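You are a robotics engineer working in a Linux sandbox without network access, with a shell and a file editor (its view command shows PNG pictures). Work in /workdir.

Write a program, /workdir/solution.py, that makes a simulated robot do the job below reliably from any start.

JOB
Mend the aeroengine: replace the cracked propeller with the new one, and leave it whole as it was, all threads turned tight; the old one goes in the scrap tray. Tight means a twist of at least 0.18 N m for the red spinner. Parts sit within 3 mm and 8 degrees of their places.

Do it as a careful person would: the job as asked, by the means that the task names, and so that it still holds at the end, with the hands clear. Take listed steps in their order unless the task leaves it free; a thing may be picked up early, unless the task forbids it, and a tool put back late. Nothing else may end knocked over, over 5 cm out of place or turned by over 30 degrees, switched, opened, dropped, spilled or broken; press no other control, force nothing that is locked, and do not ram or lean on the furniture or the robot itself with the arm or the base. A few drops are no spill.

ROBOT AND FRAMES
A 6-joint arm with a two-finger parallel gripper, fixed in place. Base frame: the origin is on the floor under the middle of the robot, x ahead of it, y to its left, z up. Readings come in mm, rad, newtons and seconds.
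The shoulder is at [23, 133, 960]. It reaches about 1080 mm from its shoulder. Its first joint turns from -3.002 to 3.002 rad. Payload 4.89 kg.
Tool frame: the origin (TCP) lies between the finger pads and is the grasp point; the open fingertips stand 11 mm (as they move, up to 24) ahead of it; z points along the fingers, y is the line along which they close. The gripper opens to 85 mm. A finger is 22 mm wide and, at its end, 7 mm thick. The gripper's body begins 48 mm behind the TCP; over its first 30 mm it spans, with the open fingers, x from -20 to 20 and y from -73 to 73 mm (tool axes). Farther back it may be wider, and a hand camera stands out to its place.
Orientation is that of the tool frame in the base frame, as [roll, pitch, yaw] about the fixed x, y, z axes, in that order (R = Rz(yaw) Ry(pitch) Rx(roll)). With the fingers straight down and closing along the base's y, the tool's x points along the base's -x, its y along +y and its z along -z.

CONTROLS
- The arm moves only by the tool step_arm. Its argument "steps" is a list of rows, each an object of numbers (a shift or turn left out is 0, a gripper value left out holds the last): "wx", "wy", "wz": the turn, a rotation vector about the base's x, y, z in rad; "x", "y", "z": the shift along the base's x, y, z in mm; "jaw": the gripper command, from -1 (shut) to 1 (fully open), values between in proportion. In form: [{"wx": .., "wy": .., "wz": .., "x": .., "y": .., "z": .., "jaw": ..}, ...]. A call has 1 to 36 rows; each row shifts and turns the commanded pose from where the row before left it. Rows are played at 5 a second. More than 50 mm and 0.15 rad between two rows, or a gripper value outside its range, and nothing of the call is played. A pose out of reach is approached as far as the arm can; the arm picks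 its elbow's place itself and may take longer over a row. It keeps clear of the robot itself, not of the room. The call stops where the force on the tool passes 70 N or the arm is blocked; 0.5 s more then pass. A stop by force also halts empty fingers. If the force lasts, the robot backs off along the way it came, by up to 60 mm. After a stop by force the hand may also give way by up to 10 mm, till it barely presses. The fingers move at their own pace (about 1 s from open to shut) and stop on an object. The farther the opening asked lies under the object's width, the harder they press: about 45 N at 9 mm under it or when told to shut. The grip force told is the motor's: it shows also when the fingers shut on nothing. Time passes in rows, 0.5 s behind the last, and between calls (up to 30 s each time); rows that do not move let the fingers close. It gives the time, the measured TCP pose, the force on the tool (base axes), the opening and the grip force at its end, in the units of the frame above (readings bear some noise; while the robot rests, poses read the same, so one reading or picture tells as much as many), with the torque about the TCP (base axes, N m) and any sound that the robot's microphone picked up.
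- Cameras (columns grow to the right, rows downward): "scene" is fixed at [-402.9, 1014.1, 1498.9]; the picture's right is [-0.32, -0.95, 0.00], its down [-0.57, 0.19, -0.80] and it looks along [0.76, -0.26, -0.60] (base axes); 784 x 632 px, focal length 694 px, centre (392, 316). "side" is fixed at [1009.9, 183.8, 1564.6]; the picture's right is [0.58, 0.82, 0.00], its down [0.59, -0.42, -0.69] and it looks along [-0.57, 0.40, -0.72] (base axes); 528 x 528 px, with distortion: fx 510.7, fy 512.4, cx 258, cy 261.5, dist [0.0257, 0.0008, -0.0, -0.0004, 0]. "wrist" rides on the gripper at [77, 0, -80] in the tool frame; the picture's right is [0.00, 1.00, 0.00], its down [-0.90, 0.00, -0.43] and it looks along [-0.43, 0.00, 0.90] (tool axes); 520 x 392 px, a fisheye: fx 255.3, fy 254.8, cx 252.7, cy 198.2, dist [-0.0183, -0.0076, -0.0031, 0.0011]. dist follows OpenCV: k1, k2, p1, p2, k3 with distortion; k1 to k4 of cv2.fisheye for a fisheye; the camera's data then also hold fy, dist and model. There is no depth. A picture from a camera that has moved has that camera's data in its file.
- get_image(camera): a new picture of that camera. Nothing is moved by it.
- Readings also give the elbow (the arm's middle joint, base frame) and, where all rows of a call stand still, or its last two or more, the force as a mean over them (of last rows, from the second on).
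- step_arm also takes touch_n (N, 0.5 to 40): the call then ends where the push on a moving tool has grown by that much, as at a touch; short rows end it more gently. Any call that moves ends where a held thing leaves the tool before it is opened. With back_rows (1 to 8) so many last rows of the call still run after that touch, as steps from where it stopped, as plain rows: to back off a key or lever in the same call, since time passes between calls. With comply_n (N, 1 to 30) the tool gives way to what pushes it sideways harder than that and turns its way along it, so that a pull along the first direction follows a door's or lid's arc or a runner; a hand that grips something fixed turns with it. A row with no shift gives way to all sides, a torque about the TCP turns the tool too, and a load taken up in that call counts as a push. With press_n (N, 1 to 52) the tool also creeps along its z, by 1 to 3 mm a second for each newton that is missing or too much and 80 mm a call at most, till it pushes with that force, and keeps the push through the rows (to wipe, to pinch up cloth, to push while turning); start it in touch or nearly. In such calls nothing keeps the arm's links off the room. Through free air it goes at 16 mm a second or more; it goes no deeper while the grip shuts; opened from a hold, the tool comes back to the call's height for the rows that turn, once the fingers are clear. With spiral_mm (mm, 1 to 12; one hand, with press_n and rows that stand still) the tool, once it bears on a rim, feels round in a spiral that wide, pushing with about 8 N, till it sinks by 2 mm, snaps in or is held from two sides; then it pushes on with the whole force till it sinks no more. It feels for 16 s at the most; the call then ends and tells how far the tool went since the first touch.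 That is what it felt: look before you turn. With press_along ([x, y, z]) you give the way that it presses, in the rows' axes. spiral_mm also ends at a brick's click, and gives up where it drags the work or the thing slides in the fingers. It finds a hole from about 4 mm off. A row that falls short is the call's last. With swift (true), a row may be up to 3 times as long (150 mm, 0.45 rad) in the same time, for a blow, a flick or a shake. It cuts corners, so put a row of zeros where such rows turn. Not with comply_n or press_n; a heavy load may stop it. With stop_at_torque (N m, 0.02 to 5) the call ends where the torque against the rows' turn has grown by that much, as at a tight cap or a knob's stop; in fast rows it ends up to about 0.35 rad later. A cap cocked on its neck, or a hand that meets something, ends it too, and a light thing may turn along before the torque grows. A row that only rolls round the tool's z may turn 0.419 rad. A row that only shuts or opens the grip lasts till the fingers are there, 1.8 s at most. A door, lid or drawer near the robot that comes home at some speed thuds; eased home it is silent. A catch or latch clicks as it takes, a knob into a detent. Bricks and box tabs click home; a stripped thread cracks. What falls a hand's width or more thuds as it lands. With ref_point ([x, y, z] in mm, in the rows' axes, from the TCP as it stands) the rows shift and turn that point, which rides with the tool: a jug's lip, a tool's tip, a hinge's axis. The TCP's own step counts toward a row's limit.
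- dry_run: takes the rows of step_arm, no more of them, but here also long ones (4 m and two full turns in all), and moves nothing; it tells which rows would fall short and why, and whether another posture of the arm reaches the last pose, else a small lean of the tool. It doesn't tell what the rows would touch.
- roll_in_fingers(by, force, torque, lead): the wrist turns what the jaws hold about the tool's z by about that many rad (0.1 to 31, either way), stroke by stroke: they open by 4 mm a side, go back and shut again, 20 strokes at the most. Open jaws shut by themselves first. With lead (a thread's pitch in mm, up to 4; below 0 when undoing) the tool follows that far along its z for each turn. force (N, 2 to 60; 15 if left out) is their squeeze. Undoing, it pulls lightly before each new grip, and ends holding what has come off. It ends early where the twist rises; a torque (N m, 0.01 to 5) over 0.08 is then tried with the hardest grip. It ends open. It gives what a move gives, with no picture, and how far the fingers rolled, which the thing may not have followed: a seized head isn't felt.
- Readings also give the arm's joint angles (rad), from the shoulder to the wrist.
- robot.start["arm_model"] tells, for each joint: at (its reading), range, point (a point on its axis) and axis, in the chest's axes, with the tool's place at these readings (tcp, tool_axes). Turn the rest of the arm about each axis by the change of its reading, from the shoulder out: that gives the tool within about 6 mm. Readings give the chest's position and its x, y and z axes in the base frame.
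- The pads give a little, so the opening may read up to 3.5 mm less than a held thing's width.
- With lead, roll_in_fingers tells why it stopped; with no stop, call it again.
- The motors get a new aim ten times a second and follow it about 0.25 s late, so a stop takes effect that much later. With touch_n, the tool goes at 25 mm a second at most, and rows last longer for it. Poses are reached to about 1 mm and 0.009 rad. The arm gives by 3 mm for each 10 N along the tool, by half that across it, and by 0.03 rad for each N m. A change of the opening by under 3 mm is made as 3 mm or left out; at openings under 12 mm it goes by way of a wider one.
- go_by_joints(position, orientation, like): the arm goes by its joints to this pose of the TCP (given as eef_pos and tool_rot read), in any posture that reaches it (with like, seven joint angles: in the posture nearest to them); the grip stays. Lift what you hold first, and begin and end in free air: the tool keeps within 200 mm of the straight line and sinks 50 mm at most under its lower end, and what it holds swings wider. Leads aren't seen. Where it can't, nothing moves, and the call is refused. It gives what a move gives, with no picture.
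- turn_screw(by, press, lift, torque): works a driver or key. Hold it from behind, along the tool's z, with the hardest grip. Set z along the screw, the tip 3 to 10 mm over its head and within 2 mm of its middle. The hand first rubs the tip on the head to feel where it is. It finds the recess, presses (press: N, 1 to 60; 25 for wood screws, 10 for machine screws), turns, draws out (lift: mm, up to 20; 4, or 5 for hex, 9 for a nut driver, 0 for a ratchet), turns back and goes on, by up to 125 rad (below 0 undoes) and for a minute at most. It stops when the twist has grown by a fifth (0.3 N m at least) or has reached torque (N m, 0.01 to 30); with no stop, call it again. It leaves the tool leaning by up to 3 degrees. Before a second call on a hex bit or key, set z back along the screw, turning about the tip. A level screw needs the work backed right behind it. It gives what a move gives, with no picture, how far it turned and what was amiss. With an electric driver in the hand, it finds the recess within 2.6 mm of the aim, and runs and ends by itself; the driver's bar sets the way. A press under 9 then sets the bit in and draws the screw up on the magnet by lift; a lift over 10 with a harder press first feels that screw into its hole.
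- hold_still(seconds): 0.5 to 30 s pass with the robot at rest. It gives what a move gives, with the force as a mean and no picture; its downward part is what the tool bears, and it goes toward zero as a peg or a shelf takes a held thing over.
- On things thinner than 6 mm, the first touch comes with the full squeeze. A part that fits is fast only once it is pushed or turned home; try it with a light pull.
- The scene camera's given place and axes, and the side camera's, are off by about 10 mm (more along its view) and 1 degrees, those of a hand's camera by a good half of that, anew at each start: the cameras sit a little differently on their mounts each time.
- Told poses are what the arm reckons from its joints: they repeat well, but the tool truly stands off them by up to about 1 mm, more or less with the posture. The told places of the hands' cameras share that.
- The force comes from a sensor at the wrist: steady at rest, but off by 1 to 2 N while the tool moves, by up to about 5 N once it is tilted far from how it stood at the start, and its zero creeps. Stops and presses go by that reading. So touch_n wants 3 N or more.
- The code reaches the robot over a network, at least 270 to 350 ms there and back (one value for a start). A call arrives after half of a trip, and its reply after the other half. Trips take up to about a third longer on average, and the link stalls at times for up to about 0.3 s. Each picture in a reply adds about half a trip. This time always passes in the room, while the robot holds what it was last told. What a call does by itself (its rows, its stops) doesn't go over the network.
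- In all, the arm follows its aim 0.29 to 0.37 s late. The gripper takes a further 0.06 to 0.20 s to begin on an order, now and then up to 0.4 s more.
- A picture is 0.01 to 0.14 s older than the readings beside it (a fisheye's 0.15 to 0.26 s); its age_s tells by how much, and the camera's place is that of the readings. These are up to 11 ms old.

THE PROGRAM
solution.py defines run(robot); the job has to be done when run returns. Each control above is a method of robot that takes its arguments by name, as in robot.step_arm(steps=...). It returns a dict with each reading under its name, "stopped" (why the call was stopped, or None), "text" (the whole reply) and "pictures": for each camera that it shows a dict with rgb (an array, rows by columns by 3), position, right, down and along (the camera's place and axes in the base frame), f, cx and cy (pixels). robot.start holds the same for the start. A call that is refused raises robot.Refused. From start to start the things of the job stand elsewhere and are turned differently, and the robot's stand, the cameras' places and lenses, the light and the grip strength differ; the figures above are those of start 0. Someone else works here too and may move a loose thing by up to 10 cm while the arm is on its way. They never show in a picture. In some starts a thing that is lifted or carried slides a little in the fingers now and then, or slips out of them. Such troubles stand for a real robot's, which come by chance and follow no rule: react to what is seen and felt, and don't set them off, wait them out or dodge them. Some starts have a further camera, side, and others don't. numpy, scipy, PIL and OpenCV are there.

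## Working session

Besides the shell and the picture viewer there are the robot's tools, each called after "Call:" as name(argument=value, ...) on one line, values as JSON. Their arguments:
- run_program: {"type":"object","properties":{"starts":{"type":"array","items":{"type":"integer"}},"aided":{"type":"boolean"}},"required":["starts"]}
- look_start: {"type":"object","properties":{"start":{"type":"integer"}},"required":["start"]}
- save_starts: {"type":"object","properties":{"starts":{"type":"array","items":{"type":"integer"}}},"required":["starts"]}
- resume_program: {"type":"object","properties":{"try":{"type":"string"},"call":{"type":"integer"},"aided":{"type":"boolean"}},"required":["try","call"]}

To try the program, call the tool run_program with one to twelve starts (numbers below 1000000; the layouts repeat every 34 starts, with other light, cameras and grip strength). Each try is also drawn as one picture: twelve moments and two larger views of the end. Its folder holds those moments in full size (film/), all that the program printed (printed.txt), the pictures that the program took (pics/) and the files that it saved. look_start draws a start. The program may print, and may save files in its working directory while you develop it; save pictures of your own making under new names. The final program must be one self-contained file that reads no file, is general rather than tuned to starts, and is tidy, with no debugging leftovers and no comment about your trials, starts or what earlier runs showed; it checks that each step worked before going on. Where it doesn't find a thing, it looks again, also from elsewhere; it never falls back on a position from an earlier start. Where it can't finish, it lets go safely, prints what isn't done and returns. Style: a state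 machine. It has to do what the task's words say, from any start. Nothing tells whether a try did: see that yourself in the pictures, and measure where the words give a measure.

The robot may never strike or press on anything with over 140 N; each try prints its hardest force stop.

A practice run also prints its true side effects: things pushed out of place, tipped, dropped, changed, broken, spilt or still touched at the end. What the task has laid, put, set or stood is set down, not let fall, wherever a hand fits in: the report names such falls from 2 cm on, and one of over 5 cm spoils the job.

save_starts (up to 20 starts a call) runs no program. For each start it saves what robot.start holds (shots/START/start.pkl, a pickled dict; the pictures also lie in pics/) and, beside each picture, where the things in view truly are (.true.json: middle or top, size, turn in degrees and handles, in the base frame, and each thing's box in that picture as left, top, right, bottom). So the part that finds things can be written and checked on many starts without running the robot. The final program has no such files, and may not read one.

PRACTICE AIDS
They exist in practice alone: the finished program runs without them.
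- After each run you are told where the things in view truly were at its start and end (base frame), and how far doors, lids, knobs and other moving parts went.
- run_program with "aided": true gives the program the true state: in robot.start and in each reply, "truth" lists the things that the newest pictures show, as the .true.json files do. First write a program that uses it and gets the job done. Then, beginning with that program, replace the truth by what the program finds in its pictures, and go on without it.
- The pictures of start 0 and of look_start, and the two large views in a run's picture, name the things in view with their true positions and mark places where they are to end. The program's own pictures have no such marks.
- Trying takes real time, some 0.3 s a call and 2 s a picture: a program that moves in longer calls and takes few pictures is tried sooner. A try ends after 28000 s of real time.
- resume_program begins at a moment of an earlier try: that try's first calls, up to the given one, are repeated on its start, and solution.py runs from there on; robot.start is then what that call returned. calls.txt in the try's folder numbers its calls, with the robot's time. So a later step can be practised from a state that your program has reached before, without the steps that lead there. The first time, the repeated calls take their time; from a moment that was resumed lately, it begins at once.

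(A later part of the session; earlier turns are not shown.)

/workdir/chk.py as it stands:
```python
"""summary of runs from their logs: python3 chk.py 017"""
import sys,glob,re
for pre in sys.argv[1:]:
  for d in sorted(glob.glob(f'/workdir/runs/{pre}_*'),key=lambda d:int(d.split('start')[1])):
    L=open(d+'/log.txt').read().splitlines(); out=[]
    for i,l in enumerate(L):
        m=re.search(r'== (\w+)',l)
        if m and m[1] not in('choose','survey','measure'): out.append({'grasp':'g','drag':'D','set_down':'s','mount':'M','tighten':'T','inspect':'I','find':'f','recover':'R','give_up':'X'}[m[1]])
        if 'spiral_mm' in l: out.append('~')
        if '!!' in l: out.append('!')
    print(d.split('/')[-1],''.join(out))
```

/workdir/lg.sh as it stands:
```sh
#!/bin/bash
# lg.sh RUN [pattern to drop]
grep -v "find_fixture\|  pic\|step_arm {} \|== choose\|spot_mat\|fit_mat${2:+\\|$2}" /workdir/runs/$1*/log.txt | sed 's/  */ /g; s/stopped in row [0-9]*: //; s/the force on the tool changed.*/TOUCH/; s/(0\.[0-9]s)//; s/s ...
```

Call:
run_program(starts=[78,79,80,81,82,83,84,85,86,87,88,89], aided=true)

```text
start 78: the program ran to its end; ended at 602 s after 198 calls; force stops 0; side effects: none; picture: runs/029_start78/film.png
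truly, at the start (base frame, mm): model aeroengine middle [618.0, 570.0, 850.0], turned -13.0 degrees; new propeller middle [527.0, 769.0, 796.0], turned 55.0 degrees; hub plate middle [617.0, 569.0, 895.0], turned -13.0 degrees; red spinner middle [617.0, 569.0, 918.0], turned -13.0 degrees; cracked propeller middle [617.0, 569.0, 884.0], turned -13.0 degrees; scrap tray top [765.0, 457.0, 793.0], turned -46.0 degrees
truly, at the end (base frame, mm): model aeroengine middle [617.0, 571.0, 850.0], turned -13.0 degrees; new propeller middle [616.0, 570.0, 884.0], turned -13.0 degrees; hub plate middle [616.0, 569.0, 895.0], turned -31.0 degrees; red spinner middle [616.0, 569.0, 918.0], turned 106.0 degrees; cracked propeller middle [767.0, 458.0, 800.0], turned 44.0 degrees; scrap tray top [765.0, 457.0, 793.0], turned -46.0 degrees; scrap tray middle [765.0, 457.0, 801.0], turned -46.0 degrees; teal project board middle [612.0, 616.0, 784.0], turned -46.0 degrees; pencil middle [831.0, 725.0, 784.0], turned 43.0 degrees; magnifying glass middle [954.0, 672.0, 789.0], turned 25.0 degrees; steel parts dish middle [742.0, 806.0, 801.0], turned -45.0 degrees
truly, parts that move: timer dial turns from 0 (shut) to 355 (open) degrees: 0 at the start, 0 to 0 on the way, 0 at the end; right mouse button turns from 0 (shut) to 2 (open) degrees: -0 at the start, -0 to -0 on the way, -0 at the end; scroll wheel turns from 0 (shut) to 360 (open) degrees: 0 at the start, 0 to 0 on the way, 0 at the end; left mouse button turns from 0 (shut) to 2 (open) degrees: -0 at the start, -0 to -0 on the way, -0 at the end; nipper handle turns from 0 (shut) to 18 (open) degrees: -0 at the start, -0 to -0 on the way, -0 at the end
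The new propeller is on, the spinner is tight and the cracked propeller lies in the tray.

start 79: the program ran to its end; ended at 638 s after 210 calls; force stops 0; side effects: none; picture: runs/029_start79/film.png
truly, at the start (base frame, mm): model aeroengine middle [590.0, 530.0, 850.0], turned -63.0 degrees; new propeller middle [345.0, 744.0, 796.0], turned -129.0 degrees; hub plate middle [589.0, 529.0, 895.0], turned -63.0 degrees; red spinner middle [589.0, 529.0, 918.0], turned -63.0 degrees; cracked propeller middle [589.0, 529.0, 884.0], turned -63.0 degrees; scrap tray top [687.0, 407.0, 793.0], turned -45.0 degrees; teal project board middle [532.0, 564.0, 784.0], turned -45.0 degrees
truly, at the end (base frame, mm): model aeroengine middle [589.0, 530.0, 850.0], turned -62.0 degrees; new propeller middle [588.0, 529.0, 884.0], turned -63.0 degrees; hub plate middle [588.0, 529.0, 895.0], turned -62.0 degrees; red spinner middle [588.0, 529.0, 918.0], turned 80.0 degrees; cracked propeller middle [688.0, 409.0, 800.0], turned -136.0 degrees; scrap tray top [687.0, 407.0, 793.0], turned -45.0 degrees; scrap tray middle [687.0, 407.0, 801.0], turned -45.0 degrees; teal project board middle [532.0, 564.0, 784.0], turned -45.0 degrees; pencil middle [760.0, 654.0, 784.0], turned 43.0 degrees; magnifying glass middle [884.0, 601.0, 789.0], turned 25.0 degrees; steel parts dish middle [672.0, 735.0, 801.0], turned -45.0 degrees; timer dial middle [573.0, 806.0, 828.0], turned to 0.0 degrees (shut 0.0, open 355.0)
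truly, parts that move: timer dial turns from 0 (shut) to 355 (open) degrees: 0 at the start, 0 to 0 on the way, 0 at the end; right mouse button turns from 0 (shut) to 2 (open) degrees: -0 at the start, -0 to -0 on the way, -0 at the end; left mouse button turns from 0 (shut) to 2 (open) degrees: -0 at the start, -0 to -0 on the way, -0 at the end; scroll wheel turns from 0 (shut) to 360 (open) degrees: 0 at the start, 0 to 0 on the way, 0 at the end; nipper handle turns from 0 (shut) to 18 (open) degrees: -0 at the start, -0 to -0 on the way, -0 at the end; tweezer leg turns from 0 (shut) to 6 (open) degrees: -0 at the start, -0 to -0 on the way, -0 at the end
Trouble in set_down: a move was cut short (stopped in row 10: the force on the tool changed by as much as was asked; the commanded pose now lies on the row's line, as far along as the tool got).
The new propeller is on, the spinner is tight and the cracked propeller lies in the tray.

start 80: the program ran to its end; ended at 640 s after 220 calls; force stops 0; side effects: none; picture: runs/029_start80/film.png
truly, at the start (base frame, mm): model aeroengine middle [453.0, 661.0, 850.0], turned -64.0 degrees; new propeller middle [355.0, 754.0, 796.0], turned 43.0 degrees; hub plate middle [451.0, 661.0, 895.0], turned -64.0 degrees; red spinner middle [451.0, 661.0, 918.0], turned -64.0 degrees; cracked propeller middle [451.0, 661.0, 884.0], turned -64.0 degrees; scrap tray top [658.0, 428.0, 793.0], turned -47.0 degrees
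truly, at the end (base frame, mm): model aeroengine middle [452.0, 661.0, 850.0], turned -64.0 degrees; new propeller middle [451.0, 660.0, 884.0], turned 116.0 degrees; hub plate middle [451.0, 661.0, 895.0], turned -64.0 degrees; red spinner middle [451.0, 661.0, 918.0], turned 62.0 degrees; cracked propeller middle [659.0, 426.0, 800.0], turned -137.0 degrees; scrap tray top [658.0, 428.0, 793.0], turned -47.0 degrees; scrap tray middle [658.0, 428.0, 801.0], turned -47.0 degrees; teal project board middle [508.0, 589.0, 784.0], turned -47.0 degrees; pencil middle [725.0, 689.0, 784.0], turned 43.0 degrees; magnifying glass middle [849.0, 636.0, 789.0], turned 25.0 degrees; steel parts dish middle [636.0, 771.0, 801.0], turned -45.0 degrees
truly, parts that move: timer dial turns from 0 (shut) to 355 (open) degrees: 0 at the start, 0 to 0 on the way, 0 at the end; right mouse button turns from 0 (shut) to 2 (open) degrees: -0 at the start, -0 to -0 on the way, -0 at the end; left mouse button turns from 0 (shut) to 2 (open) degrees: -0 at the start, -0 to -0 on the way, -0 at the end; scroll wheel turns from 0 (shut) to 360 (open) degrees: 0 at the start, 0 to 0 on the way, 0 at the end; nipper handle turns from 0 (shut) to 18 (open) degrees: -0 at the start, -0 to -0 on the way, -0 at the end; tweezer leg turns from 0 (shut) to 6 (open) degrees: -0 at the start, -0 to -0 on the way, -0 at the end
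The new propeller is on, the spinner is tight and the cracked propeller lies in the tray.

start 81: the program ran to its end; ended at 594 s after 193 calls; force stops 0; side effects: none; picture: runs/029_start81/film.png
truly, at the start (base frame, mm): model aeroengine middle [600.0, 578.0, 850.0], turned -99.0 degrees; new propeller middle [485.0, 716.0, 796.0], turned 60.0 degrees; hub plate middle [599.0, 578.0, 895.0], turned -99.0 degrees; red spinner middle [599.0, 578.0, 918.0], turned -99.0 degrees; cracked propeller middle [599.0, 578.0, 884.0], turned -99.0 degrees; scrap tray top [802.0, 372.0, 793.0], turned -46.0 degrees
truly, at the end (base frame, mm): model aeroengine middle [600.0, 578.0, 850.0], turned -100.0 degrees; new propeller middle [598.0, 578.0, 884.0], turned 80.0 degrees; hub plate middle [598.0, 578.0, 895.0], turned -100.0 degrees; red spinner middle [598.0, 578.0, 918.0], turned 40.0 degrees; cracked propeller middle [802.0, 372.0, 800.0], turned -136.0 degrees; scrap tray top [802.0, 372.0, 793.0], turned -46.0 degrees; scrap tray middle [802.0, 372.0, 801.0], turned -46.0 degrees; teal project board middle [649.0, 530.0, 784.0], turned -46.0 degrees; pencil middle [831.0, 654.0, 784.0], turned 43.0 degrees; magnifying glass middle [955.0, 601.0, 789.0], turned 25.0 degrees; steel parts dish middle [742.0, 735.0, 801.0], turned -45.0 degrees
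truly, parts that move: timer dial turns from 0 (shut) to 355 (open) degrees: 0 at the start, 0 to 0 on the way, 0 at the end; right mouse button turns from 0 (shut) to 2 (open) degrees: -0 at the start, -0 to -0 on the way, -0 at the end; scroll wheel turns from 0 (shut) to 360 (open) degrees: 0 at the start, 0 to 0 on the way, 0 at the end; left mouse button turns from 0 (shut) to 2 (open) degrees: -0 at the start, -0 to -0 on the way, -0 at the end; parts case lid turns from 0 (shut) to 115 (open) degrees: -0 at the start, -0 to -0 on the way, -0 at the end; tweezer leg turns from 0 (shut) to 6 (open) degrees: -0 at the start, -0 to -0 on the way, -0 at the end
The new propeller is on, the spinner is tight and the cracked propeller lies in the tray.

start 82: the program ran to its end; ended at 670 s after 247 calls; force stops 0; side effects: none; picture: runs/029_start82/film.png
truly, at the start (base frame, mm): model aeroengine middle [594.0, 677.0, 850.0], turned -31.0 degrees; new propeller middle [430.0, 744.0, 796.0], turned -157.0 degrees; hub plate middle [593.0, 676.0, 895.0], turned -31.0 degrees; red spinner middle [593.0, 676.0, 918.0], turned -31.0 degrees; cracked propeller middle [593.0, 676.0, 884.0], turned -31.0 degrees; scrap tray top [699.0, 534.0, 793.0], turned -45.0 degrees
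truly, at the end (base frame, mm): model aeroengine middle [594.0, 677.0, 850.0], turned -31.0 degrees; new propeller middle [593.0, 676.0, 884.0], turned 149.0 degrees; hub plate middle [593.0, 676.0, 895.0], turned -50.0 degrees; red spinner middle [593.0, 676.0, 918.0], turned 26.0 degrees; cracked propeller middle [700.0, 533.0, 800.0], turned 45.0 degrees; scrap tray top [699.0, 534.0, 793.0], turned -45.0 degrees; scrap tray middle [699.0, 534.0, 801.0], turned -45.0 degrees; teal project board middle [542.0, 688.0, 784.0], turned -45.0 degrees; pencil middle [760.0, 795.0, 784.0], turned 43.0 degrees; magnifying glass middle [884.0, 742.0, 789.0], turned 25.0 degrees; steel parts dish middle [672.0, 877.0, 801.0], turned -45.0 degrees
truly, parts that move: timer dial turns from 0 (shut) to 355 (open) degrees: 0 at the start, 0 to 0 on the way, 0 at the end; right mouse button turns from 0 (shut) to 2 (open) degrees: -0 at the start, -0 to -0 on the way, -0 at the end; scroll wheel turns from 0 (shut) to 360 (open) degrees: 0 at the start, 0 to 0 on the way, 0 at the end; left mouse button turns from 0 (shut) to 2 (open) degrees: -0 at the start, -0 to -0 on the way, -0 at the end
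Trouble in grasp: the fingers missed the hub plate.
The new propeller is on, the spinner is tight and the cracked propeller lies in the tray.

start 83: the program ran to its end; ended at 667 s after 218 calls; force stops 0; side effects: none; picture: runs/029_start83/film.png
truly, at the start (base frame, mm): model aeroengine middle [724.0, 587.0, 850.0], turned -54.0 degrees; new propeller middle [468.0, 747.0, 796.0], turned -132.0 degrees; hub plate middle [723.0, 586.0, 895.0], turned -54.0 degrees; red spinner middle [723.0, 586.0, 918.0], turned -54.0 degrees; cracked propeller middle [723.0, 586.0, 884.0], turned -54.0 degrees; scrap tray top [830.0, 467.0, 793.0], turned -45.0 degrees
truly, at the end (base frame, mm): model aeroengine middle [724.0, 587.0, 850.0], turned -55.0 degrees; new propeller middle [722.0, 586.0, 884.0], turned -55.0 degrees; hub plate middle [722.0, 587.0, 895.0], turned -55.0 degrees; red spinner middle [722.0, 586.0, 918.0], turned 51.0 degrees; cracked propeller middle [832.0, 465.0, 800.0], turned 45.0 degrees; scrap tray top [830.0, 467.0, 793.0], turned -45.0 degrees; scrap tray middle [830.0, 467.0, 801.0], turned -45.0 degrees; teal project board middle [674.0, 622.0, 784.0], turned -45.0 degrees; pencil middle [901.0, 725.0, 784.0], turned 43.0 degrees; magnifying glass middle [1025.0, 672.0, 789.0], turned 25.0 degrees; steel parts dish middle [813.0, 806.0, 801.0], turned -45.0 degrees
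truly, parts that move: timer dial turns from 0 (shut) to 355 (open) degrees: 0 at the start, 0 to 0 on the way, 0 at the end; right mouse button turns from 0 (shut) to 2 (open) degrees: -0 at the start, -0 to -0 on the way, -0 at the end; left mouse button turns from 0 (shut) to 2 (open) degrees: -0 at the start, -0 to -0 on the way, -0 at the end; scroll wheel turns from 0 (shut) to 360 (open) degrees: 0 at the start, 0 to 0 on the way, 0 at the end
The new propeller is on, the spinner is tight and the cracked propeller lies in the tray.

start 84: the program ran to its end; ended at 640 s after 198 calls; force stops 0; side effects: none; picture: runs/029_start84/film.png
truly, at the start (base frame, mm): model aeroengine middle [583.0, 633.0, 850.0], turned -57.0 degrees; new propeller middle [478.0, 809.0, 796.0], turned 97.0 degrees; hub plate middle [582.0, 632.0, 895.0], turned -57.0 degrees; red spinner middle [582.0, 632.0, 918.0], turned -57.0 degrees; cracked propeller middle [582.0, 632.0, 884.0], turned -57.0 degrees; scrap tray top [783.0, 471.0, 793.0], turned -43.0 degrees; scrap tray middle [783.0, 471.0, 801.0], turned -43.0 degrees
truly, at the end (base frame, mm): model aeroengine middle [583.0, 633.0, 850.0], turned -57.0 degrees; new propeller middle [582.0, 633.0, 884.0], turned 122.0 degrees; hub plate middle [583.0, 633.0, 895.0], turned -58.0 degrees; red spinner middle [582.0, 632.0, 918.0], turned 87.0 degrees; cracked propeller middle [782.0, 470.0, 800.0], turned -133.0 degrees; scrap tray top [783.0, 471.0, 793.0], turned -43.0 degrees; scrap tray middle [783.0, 471.0, 801.0], turned -43.0 degrees; teal project board middle [622.0, 621.0, 784.0], turned -43.0 degrees; pencil middle [795.0, 760.0, 784.0], turned 43.0 degrees; magnifying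 glass middle [919.0, 707.0, 789.0], turned 25.0 degrees; steel parts dish middle [707.0, 841.0, 801.0], turned -45.0 degrees
truly, parts that move: timer dial turns from 0 (shut) to 355 (open) degrees: 0 at the start, 0 to 0 on the way, 0 at the end; right mouse button turns from 0 (shut) to 2 (open) degrees: -0 at the start, -0 to -0 on the way, -0 at the end; scroll wheel turns from 0 (shut) to 360 (open) degrees: 0 at the start, 0 to 0 on the way, 0 at the end; left mouse button turns from 0 (shut) to 2 (open) degrees: -0 at the start, -0 to -0 on the way, -0 at the end; parts case lid turns from 0 (shut) to 115 (open) degrees: -0 at the start, -0 to -0 on the way, -0 at the end; nipper handle turns from 0 (shut) to 18 (open) degrees: -0 at the start, -0 to -0 on the way, -0 at the end
The new propeller is on, the spinner is tight and the cracked propeller lies in the tray.

start 85: the program ran to its end; ended at 616 s after 204 calls; force stops 0; side effects: none; picture: runs/029_start85/film.png
truly, at the start (base frame, mm): model aeroengine middle [578.0, 537.0, 850.0], turned -30.0 degrees; new propeller middle [400.0, 637.0, 796.0], turned -113.0 degrees; hub plate middle [577.0, 536.0, 895.0], turned -30.0 degrees; red spinner middle [577.0, 536.0, 918.0], turned -30.0 degrees; cracked propeller middle [577.0, 536.0, 884.0], turned -30.0 degrees; scrap tray top [689.0, 398.0, 793.0], turned -46.0 degrees
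truly, at the end (base frame, mm): model aeroengine middle [577.0, 537.0, 850.0], turned -30.0 degrees; new propeller middle [576.0, 535.0, 884.0], turned 150.0 degrees; hub plate middle [576.0, 536.0, 895.0], turned -30.0 degrees; red spinner middle [576.0, 536.0, 918.0], turned 75.0 degrees; cracked propeller middle [689.0, 398.0, 800.0], turned 43.0 degrees; scrap tray top [689.0, 398.0, 793.0], turned -46.0 degrees; scrap tray middle [689.0, 398.0, 801.0], turned -46.0 degrees; teal project board middle [537.0, 558.0, 784.0], turned -46.0 degrees; pencil middle [760.0, 654.0, 784.0], turned 43.0 degrees; magnifying glass middle [884.0, 601.0, 789.0], turned 25.0 degrees; steel parts dish middle [672.0, 735.0, 801.0], turned -45.0 degrees
truly, parts that move: timer dial turns from 0 (shut) to 355 (open) degrees: 0 at the start, 0 to 0 on the way, 0 at the end; right mouse button turns from 0 (shut) to 2 (open) degrees: -0 at the start, -0 to -0 on the way, -0 at the end; scroll wheel turns from 0 (shut) to 360 (open) degrees: 0 at the start, 0 to 0 on the way, 0 at the end; left mouse button turns from 0 (shut) to 2 (open) degrees: -0 at the start, -0 to -0 on the way, -0 at the end
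The new propeller is on, the spinner is tight and the cracked propeller lies in the tray.

start 86: the program ran to its end; ended at 653 s after 227 calls; force stops 0; side effects: none; picture: runs/029_start86/film.png
truly, at the start (base frame, mm): model aeroengine middle [593.0, 530.0, 850.0], turned -16.0 degrees; new propeller middle [503.0, 742.0, 796.0], turned -110.0 degrees; hub plate middle [593.0, 529.0, 895.0], turned -16.0 degrees; red spinner middle [593.0, 529.0, 918.0], turned -16.0 degrees; cracked propeller middle [593.0, 529.0, 884.0], turned -16.0 degrees; scrap tray top [770.0, 383.0, 793.0], turned -47.0 degrees
truly, at the end (base frame, mm): model aeroengine middle [593.0, 530.0, 850.0], turned -15.0 degrees; new propeller middle [593.0, 528.0, 884.0], turned 164.0 degrees; hub plate middle [593.0, 529.0, 895.0], turned -16.0 degrees; red spinner middle [593.0, 529.0, 918.0], turned 102.0 degrees; cracked propeller middle [769.0, 382.0, 800.0], turned 43.0 degrees; scrap tray top [770.0, 383.0, 793.0], turned -47.0 degrees; scrap tray middle [770.0, 383.0, 801.0], turned -47.0 degrees; teal project board middle [619.0, 543.0, 784.0], turned -47.0 degrees; pencil middle [831.0, 654.0, 784.0], turned 43.0 degrees; magnifying glass middle [955.0, 601.0, 789.0], turned 25.0 degrees; steel parts dish middle [742.0, 735.0, 801.0], turned -45.0 degrees
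truly, parts that move: timer dial turns from 0 (shut) to 355 (open) degrees: 0 at the start, 0 to 0 on the way, 0 at the end; right mouse button turns from 0 (shut) to 2 (open) degrees: -0 at the start, -0 to -0 on the way, -0 at the end; scroll wheel turns from 0 (shut) to 360 (open) degrees: 0 at the start, 0 to 0 on the way, 0 at the end; left mouse button turns from 0 (shut) to 2 (open) degrees: -0 at the start, -0 to -0 on the way, -0 at the end; tweezer leg turns from 0 (shut) to 6 (open) degrees: -0 at the start, -0 to -0 on the way, -0 at the end
Trouble in inspect: the cracked propeller is not in the tray.
The new propeller is on, the spinner is tight and the cracked propeller lies in the tray.

start 87: the program ran to its end; ended at 633 s after 214 calls; force stops 0; side effects: none; picture: runs/029_start87/film.png
truly, at the start (base frame, mm): model aeroengine middle [644.0, 610.0, 850.0], turned -97.0 degrees; new propeller middle [453.0, 747.0, 793.0], turned -139.0 degrees; hub plate middle [643.0, 611.0, 895.0], turned -97.0 degrees; red spinner middle [643.0, 611.0, 918.0], turned -97.0 degrees; cracked propeller middle [643.0, 611.0, 884.0], turned -97.0 degrees; scrap tray top [823.0, 406.0, 793.0], turned -46.0 degrees
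truly, at the end (base frame, mm): model aeroengine middle [644.0, 611.0, 850.0], turned -97.0 degrees; new propeller middle [643.0, 611.0, 884.0], turned -96.0 degrees; hub plate middle [643.0, 610.0, 895.0], turned -79.0 degrees; red spinner middle [643.0, 611.0, 918.0], turned 45.0 degrees; cracked propeller middle [823.0, 405.0, 800.0], turned -136.0 degrees; scrap tray top [823.0, 406.0, 793.0], turned -46.0 degrees; scrap tray middle [823.0, 406.0, 801.0], turned -46.0 degrees; teal project board middle [670.0, 564.0, 784.0], turned -46.0 degrees; pencil middle [866.0, 689.0, 784.0], turned 43.0 degrees; magnifying glass middle [990.0, 636.0, 789.0], turned 25.0 degrees; steel parts dish middle [778.0, 771.0, 801.0], turned -45.0 degrees
truly, parts that move: timer dial turns from 0 (shut) to 355 (open) degrees: 0 at the start, 0 to 0 on the way, 0 at the end; right mouse button turns from 0 (shut) to 2 (open) degrees: -0 at the start, -0 to -0 on the way, -0 at the end; scroll wheel turns from 0 (shut) to 360 (open) degrees: 0 at the start, 0 to 0 on the way, 0 at the end; left mouse button turns from 0 (shut) to 2 (open) degrees: -0 at the start, -0 to -0 on the way, -0 at the end; turntable switch turns from 0 (shut) to 24 (open) degrees: -0 at the start, -0 to -0 on the way, -0 at the end
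The new propeller is on, the spinner is tight and the cracked propeller lies in the tray.

start 88: the program ran to its end; ended at 585 s after 184 calls; force stops 0; side effects: none; picture: runs/029_start88/film.png
truly, at the start (base frame, mm): model aeroengine middle [647.0, 624.0, 850.0], turned -60.0 degrees; new propeller middle [482.0, 726.0, 796.0], turned 78.0 degrees; hub plate middle [645.0, 623.0, 895.0], turned -60.0 degrees; red spinner middle [645.0, 623.0, 918.0], turned -60.0 degrees; cracked propeller middle [645.0, 623.0, 884.0], turned -60.0 degrees; scrap tray top [756.0, 471.0, 793.0], turned -46.0 degrees
truly, at the end (base frame, mm): model aeroengine middle [647.0, 624.0, 850.0], turned -55.0 degrees; new propeller middle [646.0, 624.0, 884.0], turned 126.0 degrees; hub plate middle [645.0, 624.0, 895.0], turned -55.0 degrees; red spinner middle [646.0, 623.0, 918.0], turned 92.0 degrees; cracked propeller middle [757.0, 470.0, 800.0], turned -135.0 degrees; scrap tray top [756.0, 471.0, 793.0], turned -46.0 degrees; scrap tray middle [756.0, 471.0, 801.0], turned -46.0 degrees; teal project board middle [602.0, 628.0, 784.0], turned -46.0 degrees; pencil middle [795.0, 760.0, 784.0], turned 43.0 degrees; magnifying glass middle [919.0, 707.0, 789.0], turned 25.0 degrees; steel parts dish middle [707.0, 842.0, 801.0], turned -45.0 degrees
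truly, parts that move: timer dial turns from 0 (shut) to 355 (open) degrees: 0 at the start, 0 to 0 on the way, 0 at the end; right mouse button turns from 0 (shut) to 2 (open) degrees: -0 at the start, -0 to -0 on the way, -0 at the end; scroll wheel turns from 0 (shut) to 360 (open) degrees: 0 at the start, 0 to 0 on the way, 0 at the end; left mouse button turns from 0 (shut) to 2 (open) degrees: -0 at the start, -0 to -0 on the way, -0 at the end
The new propeller is on, the spinner is tight and the cracked propeller lies in the tray.

start 89: the program ran to its end; ended at 625 s after 208 calls; force stops 0; side effects: none; picture: runs/029_start89/film.png
truly, at the start (base frame, mm): model aeroengine middle [470.0, 608.0, 850.0], turned -88.0 degrees; new propeller middle [352.0, 712.0, 796.0], turned 30.0 degrees; hub plate middle [469.0, 608.0, 895.0], turned -88.0 degrees; red spinner middle [469.0, 608.0, 918.0], turned -88.0 degrees; cracked propeller middle [469.0, 608.0, 884.0], turned -88.0 degrees; scrap tray top [652.0, 426.0, 793.0], turned -46.0 degrees
truly, at the end (base frame, mm): model aeroengine middle [470.0, 608.0, 850.0], turned -88.0 degrees; new propeller middle [468.0, 607.0, 884.0], turned 92.0 degrees; hub plate middle [468.0, 608.0, 895.0], turned -88.0 degrees; red spinner middle [469.0, 608.0, 918.0], turned 57.0 degrees; cracked propeller middle [651.0, 425.0, 800.0], turned -136.0 degrees; scrap tray top [652.0, 426.0, 793.0], turned -46.0 degrees; scrap tray middle [652.0, 426.0, 801.0], turned -46.0 degrees; teal project board middle [498.0, 583.0, 784.0], turned -46.0 degrees; pencil middle [725.0, 689.0, 784.0], turned 43.0 degrees; magnifying glass middle [849.0, 636.0, 789.0], turned 25.0 degrees; steel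 parts dish middle [636.0, 771.0, 801.0], turned -45.0 degrees
truly, parts that move: timer dial turns from 0 (shut) to 355 (open) degrees: 0 at the start, 0 to 0 on the way, 0 at the end; right mouse button turns from 0 (shut) to 2 (open) degrees: -0 at the start, -0 to -0 on the way, -0 at the end; left mouse button turns from 0 (shut) to 2 (open) degrees: -0 at the start, -0 to -0 on the way, -0 at the end; scroll wheel turns from 0 (shut) to 360 (open) degrees: 0 at the start, 0 to 0 on the way, 0 at the end
Trouble in grasp: the part slipped out of the fingers.
The new propeller is on, the spinner is tight and the cracked propeller lies in the tray.
```

```bash
cd /workdir && python3 chk.py 029; for d in runs/029_*; do echo -n "${d#runs/} "; sed -n '/== tighten/,/== choose/p' $d/log.txt | grep "step_arm {}" | sed 's/.*gap \([0-9.]*\) \([0-9.]*\).*Mz \([-0-9.]*\).*/\3/' | tr '\n' ' '; grep -h " twist " $d/log.txt | grep -v roll_in | sed 's/.*->//' | tr '\n' ' '; echo; done; ./lg.sh 029_start78 | grep -i "plate" | cut -c1-170
```

```text
029_start78 fgsgsgsgM~gM~gMTI
029_start79 fgsgsgs!RsgM~gM~gMTI
029_start80 fgsgsgsgsgM~gMgMTI
029_start81 fgsgsgsgM~gM~gMTI
029_start82 fgsgsgsgM~g!RgM~gMsgMTI
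029_start83 fgsgsgsgsgM~gM~gMTI
029_start84 fgsgsgsgM~~gM~gM~TI
029_start85 fgsgsgsgM~gM~gMTI
029_start86 fgsgsgsgM~gMgMTI!RgsI
029_start87 fgsgsgsgsgM~gMgMTI
029_start88 fgsgsgsgMgMgMTI
029_start89 fgsgsg!RfgsgMgMgMTI
029_start78 0.02 0.14 0.17 0.22 0.27 0.32 0.41 0.0  0.31  (0.0s) 
029_start79 0.06 0.11 0.14 0.17 0.22 0.27 0.32 0.42 0.52 0.02  0.39  (0.0s) 
029_start80 0.02 0.32 0.32 0.0  0.33  (0.0s) 
029_start81 0.01 0.16 0.17 0.22 0.25 0.29 0.29 0.38 0.37 0.02  0.35  (0.0s) 
029_start82 -0.01 0.1 0.15 0.16 0.23 0.17 0.17 0.18 0.14 0.27 0.33 0.41 0.01  0.32  (0.0s) 
029_start83 -0.01 0.21 0.24 0.38 0.5 0.0  0.40  (0.0s) 
029_start84 0.03 0.19 0.23 0.28 0.32 0.4 0.03  0.31  (0.0s) 
029_start85 -0.03 0.12 0.17 0.21 0.23 0.22 0.19 0.22 0.27 0.31 0.31 0.05  0.32  (0.0s) 
029_start86 -0.02 0.23 0.33 0.43 0.0  0.33  (0.0s) 
029_start87 -0.04 0.28 0.51 0.64 -0.02  0.52  (0.0s) 
029_start88 0.01 0.43 0.59 0.02  0.41  (0.0s) 
029_start89 0.01 0.45 0.52 0.01  0.44  (0.0s) 
 216 #48 grasp hub plate -> S(P[618. 568.3 915.9][-180. 0. -138.7] o52) 
 224 #52 grasp hub plate -> S(P[616.2 569.2 915.9][180. 0. -138.6] o52) 
 238 #60 TRUTH hub plate [617. 569. 950.] -13.0 0
 238 #60 find_in_hand P[616.2 569.2 970.5][179.9 -0. -138.4] hub plate P[-0.1 -0. 20.5][179.9 0. -125.7] -> P[-0.2 0.4 19.8][-179.8 0.2 -125.7] q0.91 
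 238 #60 parking hub plate P[-0.2 0.4 19.8][-179.8 0.2 -125.7] -> S(P[528.1 657.2 813.2][180. -0.3 167.6] o53) 
 245 #64 TRUTH hub plate [529. 657. 847.] -84.0 1
 245 #64 find_in_hand P[528.1 656.8 867.7][179.8 -0.6 167.3] hub plate P[-0.2 0.4 19.8][-179.8 0.2 -125.7] -> P[-0.5 0.4 19.7][-179.8 0.2 -125.7] q0.97 
 245 #64 parking hub plate P[-0.5 0.4 19.7][-179.8 0.2 -125.7] -> S(P[527.9 657.3 813.1][180. -0.3 167.3] o52) 
 262 #73 TRUTH hub plate [528. 658. 793.] -84.0 0
 262 #73 find_loose hub plate -> P[527.7 658.4 793.4][-0. -0. -67.] q1.00 
 270 #79 find_loose hub plate -> P[526.7 658.3 793.4][-0. -0. -67.] q1.00 
 314 #104 find_loose hub plate -> P[528.4 658. 793.4][-0. -0. -67.] q1.00 
 339 #118 find_loose hub plate -> P[526.7 658.4 793.4][-0. -0. -67.] q1.00 
 373 #126 grasp hub plate -> S(P[526.7 658.4 813.9][180. 0. 167.] o52) 
 381 #132 find_loose hub plate -> P[527.6 658.6 793.4][-0. -0. -67.] q1.00 
 381 #132 grasp hub plate -> S(P[527.6 658.6 813.9][180. 0. 167.] o52) 
 395 #140 TRUTH hub plate [528. 658. 849.] -85.0 0
 395 #140 find_in_hand P[527. 657.5 868.8][179.8 -0. 167. ] hub plate P[0.4 0. 20.6][179.9 0.1 -125.8] -> P[-0.2 0.4 19.2][-179.4 0.5 -125.8] q0.95 
 395 #140 mounting hub plate P[-0.2 0.4 19.2][-179.4 0.5 -125.8] -> S(P[617.2 569.4 914.7][180. -0.7 -138.6] o52) 
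 401 #144 TRUTH hub plate [617. 568. 929.] -31.0 1
 401 #144 find_in_hand P[617.2 568.8 948.6][180. -0.9 -138.8] hub plate P[-0.2 0.4 19.2][-179.4 0.5 -125.8] -> P[-0.1 0.4 19.1][-179.4 0.5 -125.8] q0.94 
 401 #144 mounting hub plate P[-0.1 0.4 19.1][-179.4 0.5 -125.8] -> S(P[616.2 569.2 914.5][180. -0.8 -138.4] o52) 
 424 #156 TRUTH hub plate [617. 569. 895.] -31.0 0
```

```bash
cd /workdir && for s in 79 82 86; do echo "--- $s"; ./lg.sh 029_start$s | grep -B12 -A12 '!!' | cut -c1-170; done
```

```text
--- 79
 296 #89 {'touch_n': 7} [588.3 528.5 958.2] gap 26.0 33.0  
 296 #90 TRUTH cracked propeller [588. 529. 939.] -63.0 0
 296 #90 find_in_hand P[587.7 528. 958.2][-179.9 -0.1 -62.2] cracked propeller P[0.3 0. 18.3][179.8 -0.1 0.2] -> P[1.1 -0.3 17.2][180. -0.2 0.3] q0.82 
 296 #90 == set_down
 296 #90 scrapping cracked propeller P[1.1 -0.3 17.2][180. -0.2 0.3] -> S(P[687.8 407.2 818.1][-180. -0.2 -135.1] o45) 
 300 #92 TRUTH cracked propeller [687. 408. 854.] -135.0 0
 300 #92 find_in_hand P[687.8 407.3 873.3][-179.9 -0.2 -135.1] cracked propeller P[1.1 -0.3 17.2][180. -0.2 0.3] -> P[1.2 -0.4 17.4][-180. -0.5 0.2] q0.87 
 300 #92 scrapping cracked propeller P[1.2 -0.4 17.4][-180. -0.5 0.2] -> S(P[639.2 355.7 818.3][180. -0.5 -135.1] o45) 
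 302 #94 TRUTH cracked propeller [639. 357. 854.] -135.0 0
 302 #94 find_in_hand P[639.6 356.1 873.3][179.7 -0.5 -135.1] cracked propeller P[1.2 -0.4 17.4][-180. -0.5 0.2] -> P[1.2 -0.4 17.5][180. -0.6 0.3] q0.88 
 302 #94 scrapping cracked propeller P[1.2 -0.4 17.5][180. -0.6 0.3] -> S(P[639.2 355.7 818.4][-180. -0.6 -135. ] o45) 
 310 #98 {'touch_n': 5} [638.9 355.4 837.1] gap 26.0 32.7  TOUCH
 310 #98 !! set_down a move was cut short (TOUCH
 310 #98 == recover
 315 #100 {'touch_n': 7} [639. 356.5 891.7] gap 26.0 33.3  
 318 #102 TRUTH cracked propeller [603. 540. 976.] -145.0 0
 318 #102 find_loose spinner -> P[446.3 604.2 807.6][-0. 0. 115.1] q1.00 
 318 #102 find_loose hub plate -> P[443.2 709. 794.4][0. 0. -62.6] q1.00 
 318 #102 == set_down
 318 #102 scrapping cracked propeller P[1.2 -0.4 17.5][180. -0.6 0.3] -> S(P[691.2 408.9 818.4][-180. -0.6 -135.1] o45) 
 321 #104 TRUTH cracked propeller [692. 410. 854.] -135.0 1
 321 #104 find_in_hand P[692.4 409.2 872.9][-179.8 -0.6 -135.2] cracked propeller P[1.2 -0.4 17.5][180. -0.6 0.3] -> P[1.2 -0.4 17.5][180. -0.5 0.2] q0.87 
 321 #104 scrapping cracked propeller P[1.2 -0.4 17.5][180. -0.5 0.2] -> S(P[690.2 408.4 818.4][-180. -0.5 -135. ] o45) 
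 329 #108 {'touch_n': 5} [688.7 408.9 832.7] gap 26.0 32.1  
 332 #109 {'touch_n': 4.0} [689.8 409.1 819.1] gap 26.0 32.6  TOUCH
--- 82
 331 #116 find_loose cracked propeller -> None q0.19 q0.18 q0.18 q0.19 q0.22 q0.21 q0.13 q0.19 
 331 #116 mounting new propeller P[0.5 -0.1 17.9][-180. 0.6 -179.8] -> S(P[593.2 675.6 902. ][-180. -0.6 148.8] o44) 
 340 #120 {'touch_n': 4.0} [593.4 675.1 925.9] gap 25.9 34.0  TOUCH
 346 #121 {'press_n': 8, 'spiral_mm': 4} [592.7 676.5 902.7] gap 25.9 33.8  it sank and bears again, or is held from two sides; 
 352 #124 {'touch_n': 7} [592.7 676.6 958. ] gap 44.4 0.0  
 352 #124 == grasp
 352 #124 grasp hub plate -> S(P[456.6 673.7 814.1][-180. 0. -139.4] o52) 
 361 #130 TRUTH new propeller [593. 676. 884.] 149.0 0
 361 #130 find_loose spinner -> P[380.8 832.6 806.8][0. 0. 119.3] q0.97 
 361 #130 find_loose hub plate -> P[457.2 673.7 793.6][-0. 0. -31.4] q1.00 
 361 #130 grasp hub plate -> S(P[457.2 673.7 814.1][-180. 0. -139.4] o52) 
 369 #134 {'touch_n': 6} [456.5 673.5 814.1] gap 52.5 0.0  
 372 #136 !! grasp the fingers missed the hub plate
 372 #136 == recover
 380 #140 {'touch_n': 7} [456.4 673.4 868.6] gap 44.4 0.0  
 382 #142 TRUTH hub plate [407. 752. 793.] -50.0 0
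 382 #142 find_loose hub plate -> P[405.4 752.3 793.6][0. 0. -31.4] q0.14 q1.00 
 382 #142 find_loose cracked propeller -> P[699.3 531.9 800.1][0. 0. 45.4] q0.87 
 382 #142 == grasp
 382 #142 grasp hub plate -> S(P[405.4 752.3 814.1][-180. 0. -121.4] o52) 
 391 #148 find_loose spinner -> None q0.38 q0.00 q0.19 q0.38 q0.04 q0.03 q0.11 q0.26 
 391 #148 find_loose hub plate -> P[406.1 751.7 793.6][0. 0. -31.4] q1.00 
 391 #148 grasp hub plate -> S(P[406.1 751.7 814.1][-180. 0. -121.4] o52) 
 396 #150 {'touch_n': 6} [405.8 751.5 813.6] gap 52.5 0.1  
 402 #153 {'touch_n': 7} [405.7 751.7 868.4] gap 32.6 34.0  
--- 86
 439 #166 == tighten
 439 #166 grasp spinner -> S(P[594. 528.1 927.3][-180. 0. -141.7] o48) 
 506 #167 roll_in_fingers {'by': 31, 'force': 10, 'torque': 0.06, 'lead': 1.25} [594.2 529.2 928.4] gap 44.5 0.0  18.326 
 551 #168 roll_in_fingers {'by': 31, 'force': 10, 'torque': 0.06, 'lead': 1.25} [594.2 528.6 927.7] gap 44.5 0.1  6.475 the twist at the wrist rose to the torque asked fo
 552 #169 {'touch_n': 6} [594. 528.4 927.5] gap 44.5 0.1  
 561 #175 twist 30.00 0.30 -> 0.33 
 567 #178 {'touch_n': 7} [593.9 528. 982.2] gap 47.9 0.1  
 567 #178 == inspect
 568 #180 TRUTH red spinner [593. 529. 918.] 102.0 0
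 568 #180 find_loose cracked propeller -> P[772.1 379.4 800.9][-0. 0. 43.1] q0.93 
 577 #184 {'touch_n': 4.0} [592.1 531.1 960.3] gap 0.0 27.6  TOUCH
 585 #189 find_loose cracked propeller -> P[771.2 379.4 800.9][-0. 0. 43.4] q0.88 
 585 #189 !! inspect the cracked propeller is not in the tray
 585 #189 == recover
 593 #194 find_loose cracked propeller -> P[771.8 379.6 800.9][-0. 0. 43.2] q0.89 
 593 #194 == grasp
 593 #194 grasp cracked propeller -> S(P[771.8 379.6 819.5][180. 0. -136.8] o44) 
 593 #194 grasp cracked propeller -> S(P[771.8 379.6 819.5][180. 0. -136.8] o44) 
 599 #198 find_loose cracked propeller -> P[771.3 380.1 800.9][-0. 0. 43.3] q0.85 
 599 #198 grasp cracked propeller -> S(P[771.3 380.1 819.5][-180. 0. -136.7] o44) 
 606 #201 {'touch_n': 6} [772. 380.5 819.4] gap 44.5 0.0  
 613 #204 {'touch_n': 7} [771.5 381. 873.9] gap 26.0 37.1  
 613 #205 TRUTH cracked propeller [770. 381. 854.] 43.0 0
 613 #205 find_in_hand P[771. 380.6 873.6][179.8 -0. -136.6] cracked propeller P[0.7 0. 18.5][-179.9 0.3 -179.9] -> P[0.6 -0.5 17.8][180. 0.4 -179.9] q0.84 
 613 #205 == set_down
```

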